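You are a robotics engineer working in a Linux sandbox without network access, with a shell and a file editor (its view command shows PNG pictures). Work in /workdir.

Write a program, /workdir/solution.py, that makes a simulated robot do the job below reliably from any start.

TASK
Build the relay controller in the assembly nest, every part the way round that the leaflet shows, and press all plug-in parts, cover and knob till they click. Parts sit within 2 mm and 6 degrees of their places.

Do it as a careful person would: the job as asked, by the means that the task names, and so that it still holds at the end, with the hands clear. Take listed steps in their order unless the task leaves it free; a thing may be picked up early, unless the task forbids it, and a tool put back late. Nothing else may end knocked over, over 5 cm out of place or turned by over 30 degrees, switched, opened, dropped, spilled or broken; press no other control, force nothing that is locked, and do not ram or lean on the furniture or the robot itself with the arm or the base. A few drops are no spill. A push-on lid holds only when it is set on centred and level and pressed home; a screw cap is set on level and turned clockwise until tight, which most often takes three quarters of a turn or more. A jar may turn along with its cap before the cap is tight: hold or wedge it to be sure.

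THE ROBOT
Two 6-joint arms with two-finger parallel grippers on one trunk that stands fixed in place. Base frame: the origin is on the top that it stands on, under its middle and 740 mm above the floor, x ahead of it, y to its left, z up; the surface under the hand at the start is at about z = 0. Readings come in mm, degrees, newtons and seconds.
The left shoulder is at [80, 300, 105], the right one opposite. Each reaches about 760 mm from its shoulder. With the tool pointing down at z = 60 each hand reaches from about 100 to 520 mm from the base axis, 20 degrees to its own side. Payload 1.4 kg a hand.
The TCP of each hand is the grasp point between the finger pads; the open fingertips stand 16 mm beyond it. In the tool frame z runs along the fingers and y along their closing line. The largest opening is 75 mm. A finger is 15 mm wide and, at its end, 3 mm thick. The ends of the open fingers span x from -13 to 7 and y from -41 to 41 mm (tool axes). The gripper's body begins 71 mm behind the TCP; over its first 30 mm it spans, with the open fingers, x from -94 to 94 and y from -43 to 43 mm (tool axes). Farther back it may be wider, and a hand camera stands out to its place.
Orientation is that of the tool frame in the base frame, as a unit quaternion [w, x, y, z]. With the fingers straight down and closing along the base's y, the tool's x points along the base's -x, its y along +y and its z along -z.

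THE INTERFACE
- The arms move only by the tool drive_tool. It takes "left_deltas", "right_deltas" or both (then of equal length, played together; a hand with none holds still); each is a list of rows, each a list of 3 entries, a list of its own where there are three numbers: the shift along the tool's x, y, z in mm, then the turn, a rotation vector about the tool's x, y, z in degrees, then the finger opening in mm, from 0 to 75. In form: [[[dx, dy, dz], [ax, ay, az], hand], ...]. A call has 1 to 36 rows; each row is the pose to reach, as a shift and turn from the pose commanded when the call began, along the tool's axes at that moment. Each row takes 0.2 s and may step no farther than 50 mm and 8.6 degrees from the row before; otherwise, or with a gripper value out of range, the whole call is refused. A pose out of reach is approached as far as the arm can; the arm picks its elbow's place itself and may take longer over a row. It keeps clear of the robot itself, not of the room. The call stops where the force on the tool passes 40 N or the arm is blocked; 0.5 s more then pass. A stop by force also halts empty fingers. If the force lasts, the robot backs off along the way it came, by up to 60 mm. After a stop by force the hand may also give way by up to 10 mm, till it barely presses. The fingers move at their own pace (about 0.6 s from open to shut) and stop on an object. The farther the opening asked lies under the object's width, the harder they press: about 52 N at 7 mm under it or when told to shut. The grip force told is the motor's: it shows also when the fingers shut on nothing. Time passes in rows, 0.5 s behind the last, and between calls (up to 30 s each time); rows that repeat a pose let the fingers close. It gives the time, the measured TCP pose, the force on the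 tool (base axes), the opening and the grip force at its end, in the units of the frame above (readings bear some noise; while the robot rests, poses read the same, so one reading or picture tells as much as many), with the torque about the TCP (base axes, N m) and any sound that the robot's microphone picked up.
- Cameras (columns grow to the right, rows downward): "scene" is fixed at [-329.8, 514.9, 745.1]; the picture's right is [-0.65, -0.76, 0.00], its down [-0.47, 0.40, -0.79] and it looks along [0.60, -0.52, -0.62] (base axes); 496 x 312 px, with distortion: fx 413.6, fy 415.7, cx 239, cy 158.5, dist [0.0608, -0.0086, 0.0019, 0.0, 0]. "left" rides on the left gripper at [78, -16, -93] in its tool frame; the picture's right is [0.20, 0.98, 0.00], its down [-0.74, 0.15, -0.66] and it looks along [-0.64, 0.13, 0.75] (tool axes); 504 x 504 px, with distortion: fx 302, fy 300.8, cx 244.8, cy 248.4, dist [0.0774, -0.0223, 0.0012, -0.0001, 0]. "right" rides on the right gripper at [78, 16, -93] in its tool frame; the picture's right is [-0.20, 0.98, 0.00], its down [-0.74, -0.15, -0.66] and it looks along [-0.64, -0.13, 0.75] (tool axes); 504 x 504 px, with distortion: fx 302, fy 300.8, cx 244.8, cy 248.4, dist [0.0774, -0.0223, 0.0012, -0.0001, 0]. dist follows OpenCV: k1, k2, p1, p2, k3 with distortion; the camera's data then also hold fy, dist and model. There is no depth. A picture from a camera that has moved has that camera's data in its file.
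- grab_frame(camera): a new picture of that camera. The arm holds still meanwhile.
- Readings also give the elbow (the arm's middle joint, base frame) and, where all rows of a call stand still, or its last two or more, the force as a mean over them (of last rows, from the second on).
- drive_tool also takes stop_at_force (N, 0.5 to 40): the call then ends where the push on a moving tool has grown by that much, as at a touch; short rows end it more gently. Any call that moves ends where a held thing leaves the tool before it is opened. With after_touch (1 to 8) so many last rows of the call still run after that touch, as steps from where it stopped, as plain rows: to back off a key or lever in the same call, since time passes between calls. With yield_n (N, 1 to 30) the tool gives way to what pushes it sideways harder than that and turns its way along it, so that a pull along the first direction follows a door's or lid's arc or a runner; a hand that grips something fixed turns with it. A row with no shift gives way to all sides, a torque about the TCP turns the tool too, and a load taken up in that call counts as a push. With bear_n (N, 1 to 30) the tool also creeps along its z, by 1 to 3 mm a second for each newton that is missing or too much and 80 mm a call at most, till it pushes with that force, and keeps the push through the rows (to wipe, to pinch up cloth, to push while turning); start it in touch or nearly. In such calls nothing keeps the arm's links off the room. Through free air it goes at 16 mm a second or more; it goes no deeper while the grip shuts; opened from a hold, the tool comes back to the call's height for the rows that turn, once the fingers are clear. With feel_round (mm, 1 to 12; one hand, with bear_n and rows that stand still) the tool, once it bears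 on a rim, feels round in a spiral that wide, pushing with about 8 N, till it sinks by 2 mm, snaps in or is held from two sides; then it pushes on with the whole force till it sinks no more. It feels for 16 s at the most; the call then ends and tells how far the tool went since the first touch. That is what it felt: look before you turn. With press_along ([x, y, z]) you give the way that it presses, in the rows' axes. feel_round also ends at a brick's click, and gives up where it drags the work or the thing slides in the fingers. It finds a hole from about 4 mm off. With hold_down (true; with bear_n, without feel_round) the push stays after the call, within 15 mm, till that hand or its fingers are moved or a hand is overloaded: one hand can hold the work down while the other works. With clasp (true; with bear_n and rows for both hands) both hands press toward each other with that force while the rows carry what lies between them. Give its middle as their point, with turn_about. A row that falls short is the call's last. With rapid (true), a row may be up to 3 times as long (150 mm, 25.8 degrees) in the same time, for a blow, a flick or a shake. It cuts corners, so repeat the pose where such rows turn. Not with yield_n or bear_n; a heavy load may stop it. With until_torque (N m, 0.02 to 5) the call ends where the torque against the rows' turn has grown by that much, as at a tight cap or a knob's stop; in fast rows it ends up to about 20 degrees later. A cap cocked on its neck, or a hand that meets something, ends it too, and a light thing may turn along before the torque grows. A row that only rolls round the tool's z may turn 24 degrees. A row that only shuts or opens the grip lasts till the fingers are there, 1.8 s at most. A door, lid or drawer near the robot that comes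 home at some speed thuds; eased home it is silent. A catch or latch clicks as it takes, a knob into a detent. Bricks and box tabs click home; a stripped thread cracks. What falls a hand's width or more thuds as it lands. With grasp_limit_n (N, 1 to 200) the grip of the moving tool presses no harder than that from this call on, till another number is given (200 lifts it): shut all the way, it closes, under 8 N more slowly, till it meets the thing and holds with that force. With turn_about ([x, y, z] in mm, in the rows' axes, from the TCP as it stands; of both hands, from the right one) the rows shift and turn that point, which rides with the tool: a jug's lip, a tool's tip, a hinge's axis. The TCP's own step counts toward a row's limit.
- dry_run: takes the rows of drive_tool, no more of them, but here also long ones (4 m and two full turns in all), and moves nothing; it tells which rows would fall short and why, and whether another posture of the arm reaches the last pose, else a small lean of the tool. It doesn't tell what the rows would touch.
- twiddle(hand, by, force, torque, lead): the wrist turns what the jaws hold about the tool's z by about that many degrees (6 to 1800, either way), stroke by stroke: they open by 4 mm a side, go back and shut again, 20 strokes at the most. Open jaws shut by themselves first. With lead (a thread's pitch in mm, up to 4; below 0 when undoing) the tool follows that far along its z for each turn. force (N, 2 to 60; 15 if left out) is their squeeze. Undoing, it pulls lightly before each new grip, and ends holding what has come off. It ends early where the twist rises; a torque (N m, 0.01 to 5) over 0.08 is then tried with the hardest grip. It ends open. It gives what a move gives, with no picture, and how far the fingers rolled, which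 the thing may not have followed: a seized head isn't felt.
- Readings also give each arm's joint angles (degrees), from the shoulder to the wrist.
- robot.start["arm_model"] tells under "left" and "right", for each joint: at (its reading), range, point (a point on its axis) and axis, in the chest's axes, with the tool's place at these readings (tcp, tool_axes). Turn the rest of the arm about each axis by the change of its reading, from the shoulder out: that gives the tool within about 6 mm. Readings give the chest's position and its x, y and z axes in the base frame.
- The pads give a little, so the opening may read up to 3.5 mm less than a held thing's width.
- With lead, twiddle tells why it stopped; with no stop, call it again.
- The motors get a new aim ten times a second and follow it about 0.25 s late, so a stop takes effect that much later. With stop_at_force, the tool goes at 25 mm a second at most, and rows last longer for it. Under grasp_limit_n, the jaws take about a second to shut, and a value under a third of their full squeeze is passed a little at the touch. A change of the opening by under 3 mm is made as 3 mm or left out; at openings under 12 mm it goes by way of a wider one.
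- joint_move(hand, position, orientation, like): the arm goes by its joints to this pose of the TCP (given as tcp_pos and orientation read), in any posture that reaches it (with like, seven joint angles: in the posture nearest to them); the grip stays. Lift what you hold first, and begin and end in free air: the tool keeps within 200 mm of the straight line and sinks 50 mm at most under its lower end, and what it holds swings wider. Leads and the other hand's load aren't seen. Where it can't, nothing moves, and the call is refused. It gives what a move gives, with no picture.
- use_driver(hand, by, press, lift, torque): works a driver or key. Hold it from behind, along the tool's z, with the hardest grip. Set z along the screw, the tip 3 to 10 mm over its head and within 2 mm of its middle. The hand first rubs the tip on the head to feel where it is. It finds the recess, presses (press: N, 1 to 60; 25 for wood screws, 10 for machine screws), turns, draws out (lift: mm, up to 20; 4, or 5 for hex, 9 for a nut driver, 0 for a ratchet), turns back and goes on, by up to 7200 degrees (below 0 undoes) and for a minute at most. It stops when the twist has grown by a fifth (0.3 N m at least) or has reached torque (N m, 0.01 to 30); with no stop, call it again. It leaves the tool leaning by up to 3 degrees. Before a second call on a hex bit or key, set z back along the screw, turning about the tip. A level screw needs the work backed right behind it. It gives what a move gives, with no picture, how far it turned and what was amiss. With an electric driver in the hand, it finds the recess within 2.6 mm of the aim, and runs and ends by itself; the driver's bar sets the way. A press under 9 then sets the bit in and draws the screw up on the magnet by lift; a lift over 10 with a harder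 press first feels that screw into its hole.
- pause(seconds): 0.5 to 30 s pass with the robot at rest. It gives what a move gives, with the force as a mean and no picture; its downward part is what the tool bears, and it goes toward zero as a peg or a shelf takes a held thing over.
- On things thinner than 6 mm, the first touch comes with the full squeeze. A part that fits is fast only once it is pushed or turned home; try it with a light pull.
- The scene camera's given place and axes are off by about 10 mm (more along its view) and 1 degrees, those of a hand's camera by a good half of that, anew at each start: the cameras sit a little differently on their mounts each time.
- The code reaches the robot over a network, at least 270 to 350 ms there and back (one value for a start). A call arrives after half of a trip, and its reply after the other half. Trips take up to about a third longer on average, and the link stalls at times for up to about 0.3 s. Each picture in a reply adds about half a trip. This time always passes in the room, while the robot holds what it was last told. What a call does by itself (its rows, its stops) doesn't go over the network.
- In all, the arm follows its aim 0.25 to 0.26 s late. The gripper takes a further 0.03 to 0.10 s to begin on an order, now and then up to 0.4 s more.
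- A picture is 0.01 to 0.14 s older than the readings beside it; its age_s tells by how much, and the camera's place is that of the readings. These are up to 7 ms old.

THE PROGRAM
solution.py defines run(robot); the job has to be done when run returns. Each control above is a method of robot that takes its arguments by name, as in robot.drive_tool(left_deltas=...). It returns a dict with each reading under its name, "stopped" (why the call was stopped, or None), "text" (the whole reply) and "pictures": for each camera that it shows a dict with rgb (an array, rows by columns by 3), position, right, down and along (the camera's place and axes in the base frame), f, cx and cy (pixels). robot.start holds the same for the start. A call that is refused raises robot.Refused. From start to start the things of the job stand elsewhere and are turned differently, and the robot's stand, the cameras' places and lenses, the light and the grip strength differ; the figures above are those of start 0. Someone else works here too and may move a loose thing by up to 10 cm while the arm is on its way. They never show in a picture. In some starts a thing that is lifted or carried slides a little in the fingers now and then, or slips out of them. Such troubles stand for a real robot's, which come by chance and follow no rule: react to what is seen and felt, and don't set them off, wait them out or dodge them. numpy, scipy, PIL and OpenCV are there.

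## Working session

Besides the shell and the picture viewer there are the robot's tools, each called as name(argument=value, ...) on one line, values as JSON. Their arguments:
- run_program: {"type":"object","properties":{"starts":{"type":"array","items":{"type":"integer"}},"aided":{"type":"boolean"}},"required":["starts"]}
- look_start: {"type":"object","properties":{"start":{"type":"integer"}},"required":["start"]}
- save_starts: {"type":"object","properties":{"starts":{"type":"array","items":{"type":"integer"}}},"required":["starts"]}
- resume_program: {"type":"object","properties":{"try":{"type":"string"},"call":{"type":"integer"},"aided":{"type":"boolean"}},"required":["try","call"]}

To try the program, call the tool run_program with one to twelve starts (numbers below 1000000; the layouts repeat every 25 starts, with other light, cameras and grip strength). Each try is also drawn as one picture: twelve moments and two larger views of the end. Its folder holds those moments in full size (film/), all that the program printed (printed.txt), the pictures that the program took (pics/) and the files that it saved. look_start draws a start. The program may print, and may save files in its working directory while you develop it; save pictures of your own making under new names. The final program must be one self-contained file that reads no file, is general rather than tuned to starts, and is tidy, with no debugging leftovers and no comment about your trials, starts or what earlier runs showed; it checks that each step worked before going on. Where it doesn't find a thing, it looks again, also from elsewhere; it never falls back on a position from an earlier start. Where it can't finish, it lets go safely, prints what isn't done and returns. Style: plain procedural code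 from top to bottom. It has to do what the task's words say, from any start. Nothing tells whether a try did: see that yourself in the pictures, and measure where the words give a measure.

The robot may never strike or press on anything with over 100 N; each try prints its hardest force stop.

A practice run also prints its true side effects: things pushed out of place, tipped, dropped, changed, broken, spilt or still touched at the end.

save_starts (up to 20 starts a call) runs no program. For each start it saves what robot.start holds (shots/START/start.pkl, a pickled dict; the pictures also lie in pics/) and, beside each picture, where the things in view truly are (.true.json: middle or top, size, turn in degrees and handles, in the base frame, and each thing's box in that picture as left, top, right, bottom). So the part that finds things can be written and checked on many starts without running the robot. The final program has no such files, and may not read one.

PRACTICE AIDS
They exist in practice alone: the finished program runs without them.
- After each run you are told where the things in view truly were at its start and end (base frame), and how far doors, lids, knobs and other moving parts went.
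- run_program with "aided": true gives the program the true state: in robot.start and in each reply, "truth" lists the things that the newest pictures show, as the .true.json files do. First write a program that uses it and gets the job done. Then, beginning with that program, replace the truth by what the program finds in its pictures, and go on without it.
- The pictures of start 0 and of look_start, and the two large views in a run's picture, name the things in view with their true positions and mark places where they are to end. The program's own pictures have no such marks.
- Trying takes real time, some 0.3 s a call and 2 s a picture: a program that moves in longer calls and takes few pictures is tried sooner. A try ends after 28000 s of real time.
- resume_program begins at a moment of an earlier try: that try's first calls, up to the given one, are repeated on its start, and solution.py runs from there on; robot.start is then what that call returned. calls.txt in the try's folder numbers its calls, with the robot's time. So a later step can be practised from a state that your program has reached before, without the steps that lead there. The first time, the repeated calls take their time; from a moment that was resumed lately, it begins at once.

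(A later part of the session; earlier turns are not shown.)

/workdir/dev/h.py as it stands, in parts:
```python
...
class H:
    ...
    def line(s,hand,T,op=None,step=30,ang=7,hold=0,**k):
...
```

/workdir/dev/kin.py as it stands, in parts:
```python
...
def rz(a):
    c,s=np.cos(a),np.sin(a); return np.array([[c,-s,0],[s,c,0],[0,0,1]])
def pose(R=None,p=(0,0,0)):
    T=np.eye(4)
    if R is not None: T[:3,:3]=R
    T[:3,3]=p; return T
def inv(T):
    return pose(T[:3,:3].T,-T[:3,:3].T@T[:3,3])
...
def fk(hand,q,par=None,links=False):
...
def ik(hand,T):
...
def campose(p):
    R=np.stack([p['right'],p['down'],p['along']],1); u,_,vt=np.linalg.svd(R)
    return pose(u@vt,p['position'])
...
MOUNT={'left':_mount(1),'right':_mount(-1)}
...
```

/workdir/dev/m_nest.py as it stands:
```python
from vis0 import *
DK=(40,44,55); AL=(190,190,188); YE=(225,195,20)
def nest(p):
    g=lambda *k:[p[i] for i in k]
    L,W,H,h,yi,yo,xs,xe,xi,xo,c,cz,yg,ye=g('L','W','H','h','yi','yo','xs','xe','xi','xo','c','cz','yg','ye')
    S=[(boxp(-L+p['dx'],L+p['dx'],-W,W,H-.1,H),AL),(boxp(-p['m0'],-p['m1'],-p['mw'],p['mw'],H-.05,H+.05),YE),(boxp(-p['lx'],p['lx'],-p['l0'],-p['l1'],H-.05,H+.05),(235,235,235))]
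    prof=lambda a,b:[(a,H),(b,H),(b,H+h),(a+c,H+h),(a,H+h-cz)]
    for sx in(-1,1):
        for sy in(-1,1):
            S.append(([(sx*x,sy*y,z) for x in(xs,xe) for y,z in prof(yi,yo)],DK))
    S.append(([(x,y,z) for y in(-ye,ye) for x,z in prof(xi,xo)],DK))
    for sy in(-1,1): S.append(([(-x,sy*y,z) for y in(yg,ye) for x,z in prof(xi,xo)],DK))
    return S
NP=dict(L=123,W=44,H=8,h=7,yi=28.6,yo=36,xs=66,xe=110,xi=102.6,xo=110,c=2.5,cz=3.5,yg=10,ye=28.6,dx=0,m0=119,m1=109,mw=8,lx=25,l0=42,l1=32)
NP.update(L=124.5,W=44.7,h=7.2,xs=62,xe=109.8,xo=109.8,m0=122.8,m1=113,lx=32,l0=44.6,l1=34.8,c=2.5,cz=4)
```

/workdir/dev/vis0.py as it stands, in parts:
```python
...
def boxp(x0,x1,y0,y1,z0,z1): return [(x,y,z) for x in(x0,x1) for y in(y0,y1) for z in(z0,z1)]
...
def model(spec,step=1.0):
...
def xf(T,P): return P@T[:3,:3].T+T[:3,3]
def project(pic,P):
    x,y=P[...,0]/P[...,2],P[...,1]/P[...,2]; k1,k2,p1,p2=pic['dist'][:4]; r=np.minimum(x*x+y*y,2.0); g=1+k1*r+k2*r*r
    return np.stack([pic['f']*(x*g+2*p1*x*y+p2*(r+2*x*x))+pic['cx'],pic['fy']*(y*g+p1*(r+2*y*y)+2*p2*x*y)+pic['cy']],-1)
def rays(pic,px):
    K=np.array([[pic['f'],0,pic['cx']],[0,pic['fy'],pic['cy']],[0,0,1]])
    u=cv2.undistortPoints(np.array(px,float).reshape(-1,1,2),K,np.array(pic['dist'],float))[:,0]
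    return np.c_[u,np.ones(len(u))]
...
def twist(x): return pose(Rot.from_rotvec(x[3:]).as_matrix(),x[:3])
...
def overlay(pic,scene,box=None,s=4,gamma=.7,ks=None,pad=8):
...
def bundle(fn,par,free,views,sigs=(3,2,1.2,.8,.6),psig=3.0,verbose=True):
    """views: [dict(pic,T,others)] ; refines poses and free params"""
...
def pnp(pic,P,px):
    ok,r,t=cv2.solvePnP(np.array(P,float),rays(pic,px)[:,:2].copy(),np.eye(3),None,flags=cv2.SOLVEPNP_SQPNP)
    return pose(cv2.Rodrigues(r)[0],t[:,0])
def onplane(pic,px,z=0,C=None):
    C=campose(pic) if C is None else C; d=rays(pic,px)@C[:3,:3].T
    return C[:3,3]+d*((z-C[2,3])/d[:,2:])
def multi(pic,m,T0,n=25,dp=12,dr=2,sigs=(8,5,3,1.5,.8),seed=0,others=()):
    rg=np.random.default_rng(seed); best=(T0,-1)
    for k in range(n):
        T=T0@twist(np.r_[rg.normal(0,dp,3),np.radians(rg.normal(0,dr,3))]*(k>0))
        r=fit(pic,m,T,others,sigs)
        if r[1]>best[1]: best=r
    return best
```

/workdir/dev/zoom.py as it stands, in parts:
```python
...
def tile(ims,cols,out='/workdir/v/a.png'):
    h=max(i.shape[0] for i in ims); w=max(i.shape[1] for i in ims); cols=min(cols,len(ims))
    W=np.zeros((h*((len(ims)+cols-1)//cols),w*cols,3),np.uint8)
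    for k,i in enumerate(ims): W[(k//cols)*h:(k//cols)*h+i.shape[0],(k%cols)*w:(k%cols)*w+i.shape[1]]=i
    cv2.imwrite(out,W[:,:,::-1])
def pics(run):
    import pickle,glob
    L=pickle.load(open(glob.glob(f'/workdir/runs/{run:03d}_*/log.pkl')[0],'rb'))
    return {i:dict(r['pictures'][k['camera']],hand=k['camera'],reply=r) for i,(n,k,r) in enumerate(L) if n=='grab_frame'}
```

```bash
cd /workdir
cd dev; cat > m_board.py <<'E'
from vis0 import *
BL=(20,60,110); BK=(30,33,38); GR=(40,150,80); OR=(225,125,25); HO=(5,5,5); GY=(60,64,72)
def frame(x,y,a,b,ia,ib,z0,z1,col):
    return [(boxp(x-a,x-ia,y-b,y+b,z0,z1),col),(boxp(x+ia,x+a,y-b,y+b,z0,z1),col),(boxp(x-ia,x+ia,y-b,y-ib,z0,z1),col),(boxp(x-ia,x+ia,y+ib,y+b,z0,z1),col)]
def board(p):
    t=p['t']; S=[(boxp(-96,96,-p['W'],p['W'],t-.1,t),BL)]
    for k,c in(('g',GR),('o',OR)):
        S+=frame(p[k+'x'],p[k+'y'],p['ha'],p[k+'b'],p['hia'],p[k+'b']-p['ha']+p['hia'],t,p['hz'],c)
        S.append((boxp(p[k+'x']-p['hia'],p[k+'x']+p['hia'],p[k+'d']-p['hd'],p[k+'d']+p['hd'],t,p['hz']-.5),c))
    for k in range(3):
        x=p['rx']+k*p['rp']; S.append((boxp(x-p['ra'],x+p['ra'],p['ry']-p['rb'],p['ry']+p['rb'],t,p['rf']),BK))
        S+=frame(x,p['ry'],p['ra'],p['rb'],p['ra']-p['rw'],p['rb']-p['rw'],p['rf'],p['rz'],BK)
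        for y in('s1','s2','s3'): S.append((boxp(x-p['sa'],x+p['sa'],p[y]-p['sb'],p[y]+p['sb'],t,p['rf']+.05),HO))
    x=p['fx']; S.append((boxp(x-p['fa'],x+p['fa'],p['fy']-p['fb'],p['fy']+p['fb'],t,p['ff']),BK))
    S+=frame(x,p['fy'],p['fa'],p['fb'],p['fa']-p['rw'],p['fb']-p['rw'],p['ff'],p['fz'],BK)
    for y in('f1','f2'): S.append((boxp(x-p['fsa'],x+p['fsa'],p[y]-p['sb'],p[y]+p['sb'],t,p['ff']+.05),HO))
    S.append((boxp(p['tx']-p['ta'],p['tx']+p['ta'],p['ty']-p['tb'],p['ty']+p['tb'],t,p['tz']),(40,44,50)))
    for k in'12':
        S.append((boxp(p['d'+k]-p['da'],p['d'+k]+p['da'],p['dy'+k]-p['db'+k],p['dy'+k]+p['db'+k],t,p['dz']),BK))
    return S
E
python3 - <<'E'
from zoom import *
from m_board import *
import pickle
np.set_printoptions(precision=1,suppress=True,linewidth=200)
P=pics(7)
raw=lambda pts,ox,oy:[(503.5-(X-ox+.5)/1.5,259.5-(Y-oy+.5)/1.5) for X,Y in pts]
T161=pnp(P[161],[(-96,-22,1.6),(96,-22,1.6),(96,22,1.6),(-96,22,1.6)],raw([(803,882),(1286,1133),(1313,985),(889,798)],756,780))
T169=pnp(P[169],[(-96,-22,1.6),(96,-22,1.6),(96,22,1.6),(-96,22,1.6)],raw([(928,1449),(1442,1432),(1404,1322),(954,1337)],756,1170))
print(campose(P[161])@T161,campose(P[169])@T169)
W=campose(P[169])@T169
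def op(i,T,pts,ox,oy,z): return onplane(P[i],raw(pts,ox,oy),z,inv(T))[:,:2].tolist()
f=lambda a:np.round(a,1).tolist()
print('foot',f(op(169,T169,[(935,1432),(963,1431),(1002,1431),(1138,1425),(1140,1430),(1179,1428),(1188,1412),(1247,1410),(1262,1414),(1279,1413),(1334,1412),(1352,1411),(1390,1406),(1423,1404)],756,1170,1.6)))
for z in(18,22): print('head',z,f(op(169,T169,[(922,1414),(954,1413),(945,1334),(976,1334),(1372,1324),(1406,1323),(1442,1392),(1408,1394)],756,1170,z)))
print('tr',f(op(169,T169,[(1184,1318),(1238,1316),(1249,1388),(1190,1391)],756,1170,27)))
print('ds',f(op(169,T169,[(1249,1319),(1266,1318),(1284,1396),(1266,1396),(1320,1316),(1337,1315),(1364,1394),(1345,1395)],756,1170,22)))
print('rs',f(op(169,T169,[(1015,1336),(1002,1422),(1138,1417),(1141,1326),(1174,1325),(1179,1419),(1033,1353),(1031,1370),(1026,1405),(1157,1347),(1159,1403)],756,1170,9)))
pickle.dump(W,open('Wb.pkl','wb'))
E
```

```text
[[ -0.    1.    0.  362.4]
 [ -1.   -0.    0.1 204.1]
 [  0.1  -0.    1.   -6.1]
 [  0.    0.    0.    1. ]] [[ -0.    1.   -0.2 360.9]
 [ -1.   -0.    0.  196.2]
 [  0.    0.2   1.   -2.6]
 [  0.    0.    0.    1. ]]
foot [[-95.2, -15.4], [-84.5, -15.6], [-69.4, -16.3], [-16.7, -16.4], [-16.0, -18.1], [-1.0, -17.8], [2.9, -12.5], [25.9, -12.3], [31.4, -13.8], [38.0, -13.5], [58.8, -13.5], [65.6, -13.2], [80.3, -11.6], [92.6, -11.0]]
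head 18 [[-94.2, -11.8], [-82.7, -12.1], [-92.9, 16.7], [-80.5, 16.1], [76.3, 14.5], [89.1, 14.6], [92.3, -10.0], [80.5, -10.5]]
head 22 [[-92.3, -12.5], [-81.0, -12.8], [-91.1, 15.4], [-78.9, 14.7], [74.5, 13.2], [87.0, 13.4], [90.1, -10.7], [78.6, -11.2]]
tr [[2.8, 15.8], [23.6, 15.9], [23.5, -9.5], [2.9, -10.0]]
ds [[28.5, 16.3], [35.2, 16.5], [36.2, -11.3], [29.9, -11.2], [56.0, 16.8], [62.5, 17.0], [63.8, -11.1], [57.3, -11.3]]
rs [[-67.5, 17.3], [-67.6, -14.4], [-16.4, -14.8], [-14.5, 19.2], [-0.5, 19.2], [-1.0, -15.9], [-59.1, 10.1], [-59.0, 3.5], [-59.3, -9.1], [-8.1, 10.4], [-8.2, -10.3]]
```

```bash
cd /workdir/dev; cat >> vis0.py <<'E'
CAL7={'left':[-0.35,1.49,-2.43,3.74,1.73,-0.53,6.02,-8.12,-7.12,-0.35,-0.16,-0.26],'right':[0.05,0.85,-1.22,2.08,1.7,-0.4,10.37,-4.22,10.69,-0.08,0.13,-0.2]}
def cam7(pic):
    h=pic['hand']; x=np.array(CAL7[h]); q=ik(h,campose(pic)@inv(MOUNT[h]))
    return fk(h,q+np.radians(x[:6]))@MOUNT[h]@twist(np.r_[x[6:9],np.radians(x[9:12])])
def triang(obs):
    A=np.zeros((3,3)); b=np.zeros(3)
    for pic,C,px in obs:
        d=C[:3,:3]@rays(pic,[px])[0]; d/=np.linalg.norm(d); M=np.eye(3)-np.outer(d,d); A+=M; b+=M@C[:3,3]
    return np.linalg.solve(A,b)
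E
python3 - <<'E'
from zoom import *
from m_board import *
import pickle
np.set_printoptions(precision=1,suppress=True,linewidth=200)
P=pics(7)
raw=lambda pts,ox,oy:[(503.5-(X-ox+.5)/1.5,259.5-(Y-oy+.5)/1.5) for X,Y in pts]
W=pose(rz(-np.pi/2),[350,210,0])
def op(i,pts,ox,oy,z): return np.round(onplane(P[i],raw(pts,ox,oy),z,inv(W)@cam7(P[i]))[:,:2],1).tolist()
print(op(169,[(928,1449),(1442,1432),(1404,1322),(954,1337)],756,1170,1.6))
print(op(161,[(803,882),(1286,1133),(1313,985),(889,798)],756,780,1.6))
print('foot',op(169,[(935,1432),(963,1431),(1002,1431),(1138,1425),(1140,1430),(1179,1428),(1188,1412),(1247,1410),(1262,1414),(1279,1413),(1334,1412),(1352,1411),(1390,1406),(1423,1404)],756,1170,1.6))
for z in(18,): print('head',z,op(169,[(922,1414),(954,1413),(945,1334),(976,1334),(1372,1324),(1406,1323),(1442,1392),(1408,1394)],756,1170,z))
print('tr',op(169,[(1184,1318),(1238,1316),(1249,1388),(1190,1391)],756,1170,27))
print('ds',op(169,[(1249,1319),(1266,1318),(1284,1396),(1266,1396),(1320,1316),(1337,1315),(1364,1394),(1345,1395)],756,1170,22))
print('rs',op(169,[(1015,1336),(1002,1422),(1138,1417),(1141,1326),(1174,1325),(1179,1419),(1033,1353),(1031,1370),(1026,1405),(1157,1347),(1159,1403)],756,1170,9))
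E
```

```text
[[-101.9, -24.4], [89.5, -27.9], [94.4, 14.3], [-103.5, 19.5]]
[[-100.8, -25.1], [90.5, -28.1], [89.9, 16.6], [-98.1, 18.6]]
foot [[-100.9, -18.7], [-90.0, -19.2], [-74.7, -20.2], [-21.8, -21.4], [-21.1, -23.1], [-6.1, -23.2], [-2.1, -17.8], [20.9, -18.1], [26.3, -19.8], [32.9, -19.7], [53.6, -20.1], [60.4, -20.0], [75.0, -18.7], [87.3, -18.3]]
head 18 [[-99.8, -17.0], [-88.1, -17.6], [-99.8, 13.2], [-86.9, 12.2], [73.2, 6.6], [86.1, 6.5], [87.1, -19.3], [75.4, -19.6]]
tr [[-1.1, 8.8], [20.0, 8.3], [18.9, -18.4], [-1.8, -18.4]]
ds [[25.0, 9.3], [31.8, 9.3], [31.4, -20.0], [25.1, -19.7], [52.9, 9.1], [59.6, 9.1], [58.9, -20.3], [52.4, -20.4]]
rs [[-73.5, 14.3], [-72.9, -19.2], [-21.3, -20.7], [-19.0, 15.0], [-4.7, 14.6], [-6.0, -22.2], [-64.7, 6.3], [-64.5, -0.6], [-64.6, -13.8], [-12.6, 5.4], [-13.1, -16.3]]
```

```bash
cd /workdir/dev; cat >> m_board.py <<'E'
BP=dict(t=1.6,W=22,gx=-88.5,gy=0,ox=86,oy=0,ha=6,hia=4.2,gb=15,ob=13,hz=18,gd=5,od=-3,hd=.8,rx=-59.2,rp=17.3,ra=8.6,rb=17,ry=0,rf=7,rz=9,rw=1.5,sa=3.3,sb=1.3,s1=-10.6,s2=2.6,s3=9.5,
 fx=-7.4,fy=0,fa=7.2,fb=18.6,ff=7,fz=9,fsa=2.8,f1=-11,f2=11,tx=14.5,ty=0,ta=10.5,tb=13.4,tz=26.6,d1=33.7,d2=61.4,dy1=0,dy2=0,da=3.3,db1=14.7,db2=14.7,dz=22)
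E
python3 - <<'E'
from zoom import *
from m_board import *
import pickle
np.set_printoptions(precision=1,suppress=True,linewidth=200)
P=pics(7); m=model(board(BP)); W=pose(rz(-np.pi/2),[348,213,0]); V=[]
for i in (116,120,124,141,145,149,153,157,161,165,169,173,177,181):
    T,q=multi(P[i],m,inv(cam7(P[i]))@W,20,4,1.5); V.append(dict(pic=P[i],T=T,id=i))
par=BP
for k in range(3):
    par=bundle(board,par,[f for f in BP if f not in('t','ty','tz')],V,psig=1.5,verbose=k==2)
    m=model(board(par))
    for v in V: v['T'],q=multi(v['pic'],m,v['T'],6,2,1,sigs=(4,2,1,.7))
pickle.dump((par,[(v['id'],v['T']) for v in V]),open('board.pkl','wb'))
tile([overlay(V[k]['pic'],[(m,V[k]['T'])],(0,0,400,200) if k!=1 else (60,0,460,200),1.9,.5) for k in(0,1,3,6,9,10)],2)
E
```

```text
W=22.02(0.01) gx=-87.85(0.05) gy=-0.08(0.03) ox=87.66(0.03) oy=-0.08(0.03) ha=6.04(0.01) hia=3.41(0.02) gb=15.94(0.03) ob=12.46(0.02) hz=18.08(0.02) gd=5.22(0.07) od=-2.14(0.05) hd=1.22(0.04) rx=-58.51(0.05) rp=18.10(0.01) ra=9.08(0.01) rb=17.21(0.01) ry=0.00(0.02) rf=7.86(0.02) rz=11.42(0.02) rw=0.02(0.01) sa=4.64(0.04) sb=1.19(0.01) s1=-9.93(0.02) s2=3.03(0.02) s3=9.98(0.03) fx=-7.42(0.04) fy=0.24(0.03) fa=5.97(0.02) fb=18.94(0.03) ff=8.15(0.04) fz=10.65(0.04) fsa=3.78(0.07) f1=-10.07(0.04) f2=9.83(0.05) tx=14.22(0.04) ta=10.74(0.02) tb=13.64(0.02) d1=33.69(0.04) d2=61.65(0.03) dy1=0.00(0.03) dy2=-0.00(0.02) da=3.49(0.01) db1=14.96(0.02) db2=14.97(0.02) dz=21.98(0.03)
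q [[0.7, 0.69, 0.69, 0.74, 0.75, 0.72, 0.69, 0.5, 0.7, 0.72, 0.76, 0.81, 0.76, 0.68], [0.27, 0.31, 0.33, 0.28, 0.3, 0.26, 0.33, 0.28, 0.26, 0.28, 0.31, 0.28, 0.28, 0.35]]
```

View /workdir/v/a.png

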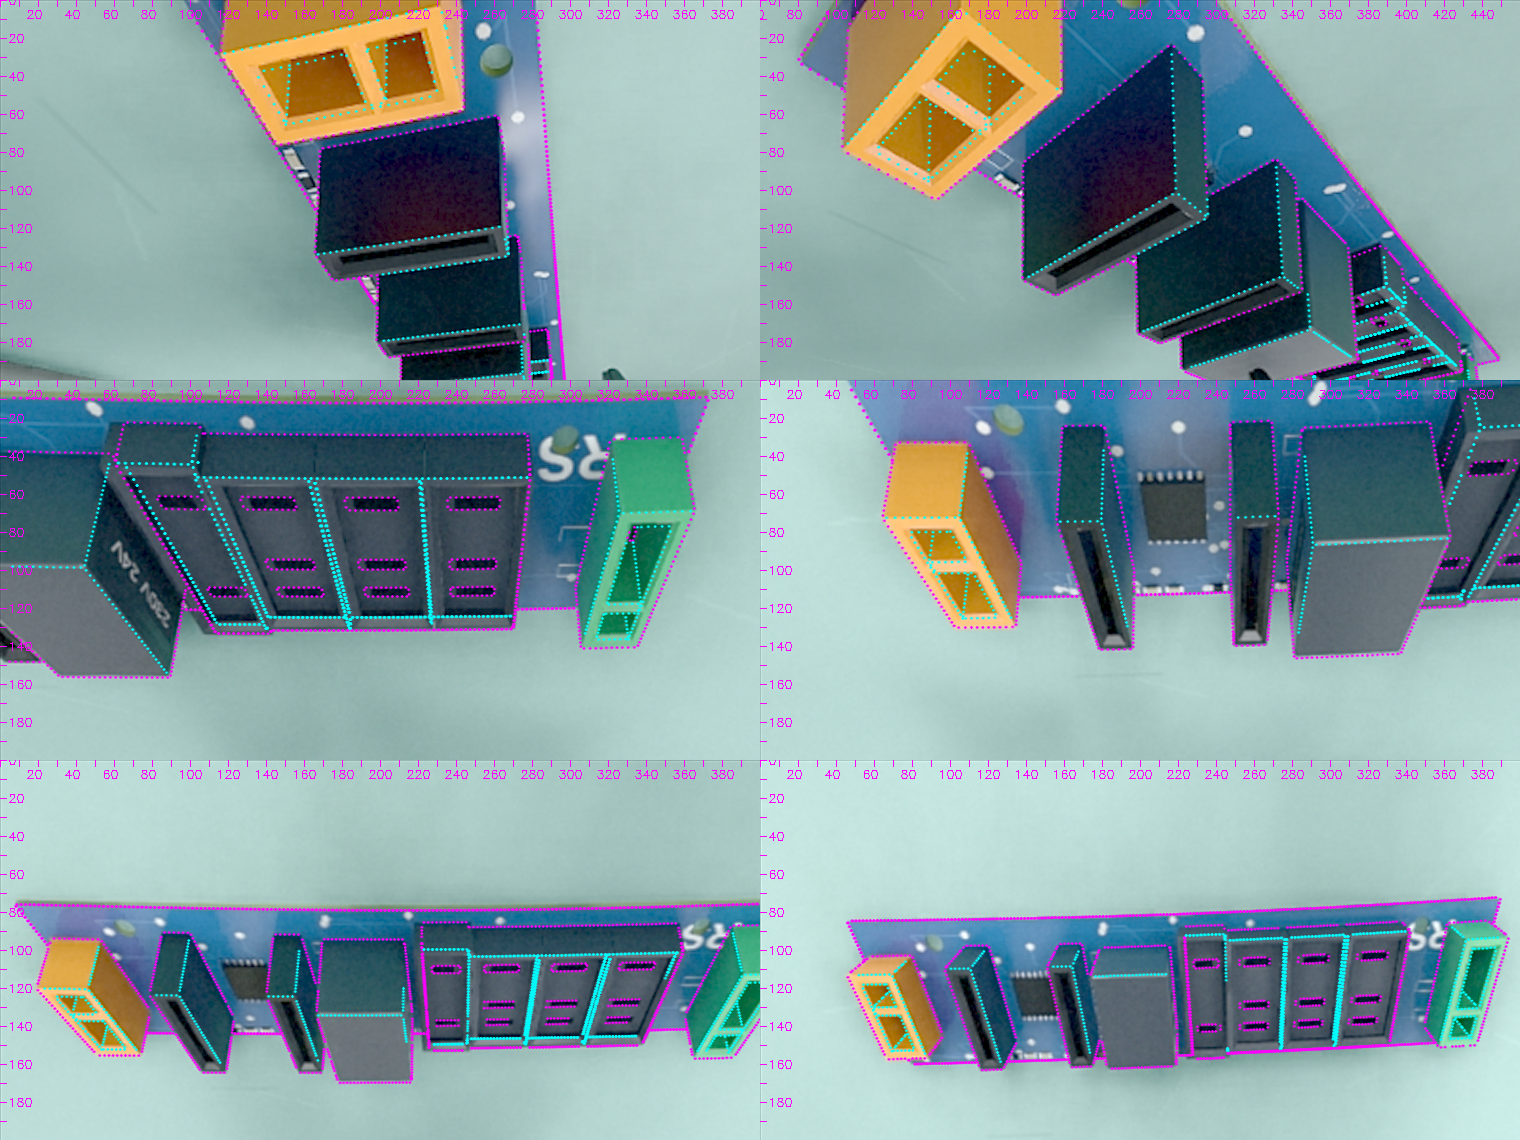

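```bash
cd /workdir/dev; cat >> vis0.py <<'E'
def ortho(views,box,plane,s=10,gamma=.5,gain=1,axis=2,grid=5):
    x0,x1,y0,y1=box; X,Y=np.meshgrid(np.arange(x0,x1,1/s)+.5/s,np.arange(y1,y0,-1/s)-.5/s); c=[X,Y]; c.insert(axis,X*0+plane); P=np.stack(c,-1); acc=0; n=0
    for pic,T in views:
        u=project(pic,xf(T,P)).astype(np.float32); ok=((u>1)&(u<502)).all(-1)[...,None]
        acc=acc+ok*cv2.remap(pic['rgb'].astype(np.float32),u[...,0],u[...,1],cv2.INTER_CUBIC); n=n+ok
    im=(255*np.clip(gain*acc/np.maximum(n,1)/255,0,1)**gamma).astype(np.uint8)
    for x in range(-(-x0//grid)*grid,x1,grid):
        cv2.line(im,(int((x-x0)*s),0),(int((x-x0)*s),7),(255,0,255)); 
        if x%(2*grid)==0: cv2.putText(im,str(x),(int((x-x0)*s)-12,20),0,.4,(255,0,255))
    for y in range(-(-y0//grid)*grid,y1,grid):
        cv2.line(im,(0,int((y1-y)*s)),(7,int((y1-y)*s)),(255,0,255))
        if y%(2*grid)==0: cv2.putText(im,str(y),(9,int((y1-y)*s)+4),0,.4,(255,0,255))
    return im
E
python3 - <<'E'
from zoom import *
from m_board import *
import pickle
P=pics(7); par,L=pickle.load(open('board.pkl','rb')); L=dict(L)
for i in L: print(i,inv(L[i])[:3,3].round())
v=lambda *ids:[(P[i],L[i]) for i in ids]
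tile([ortho(v(141,149,165,169),(-72,3,-21,21),11.4,10,.7,3),ortho(v(141,149,165,169),(-72,3,-21,21),8,10,.7,3),ortho(v(149),(-72,3,-21,21),11.4,10,.7,3),ortho(v(141),(-72,3,-21,21),8,10,.7,3),ortho(v(153,161,169),(25,100,-21,21),22,10,.7,3),ortho(v(153,161,116),(25,100,-21,21),18.1,10,.9,1)],2)
E
```

```text
116 [138. -23.  82.]
120 [118. -52.  69.]
124 [184. -10. 149.]
141 [-56. -87. 102.]
145 [-139.    7.  101.]
149 [-49. -33. 177.]
153 [ 41. -85. 102.]
157 [135.  -3. 101.]
161 [ 49. -33. 176.]
165 [  -9. -128.  131.]
169 [ -7. -70. 196.]
173 [-98. -69. 169.]
177 [ 85. -78. 166.]
181 [ 13.  71. 191.]
```

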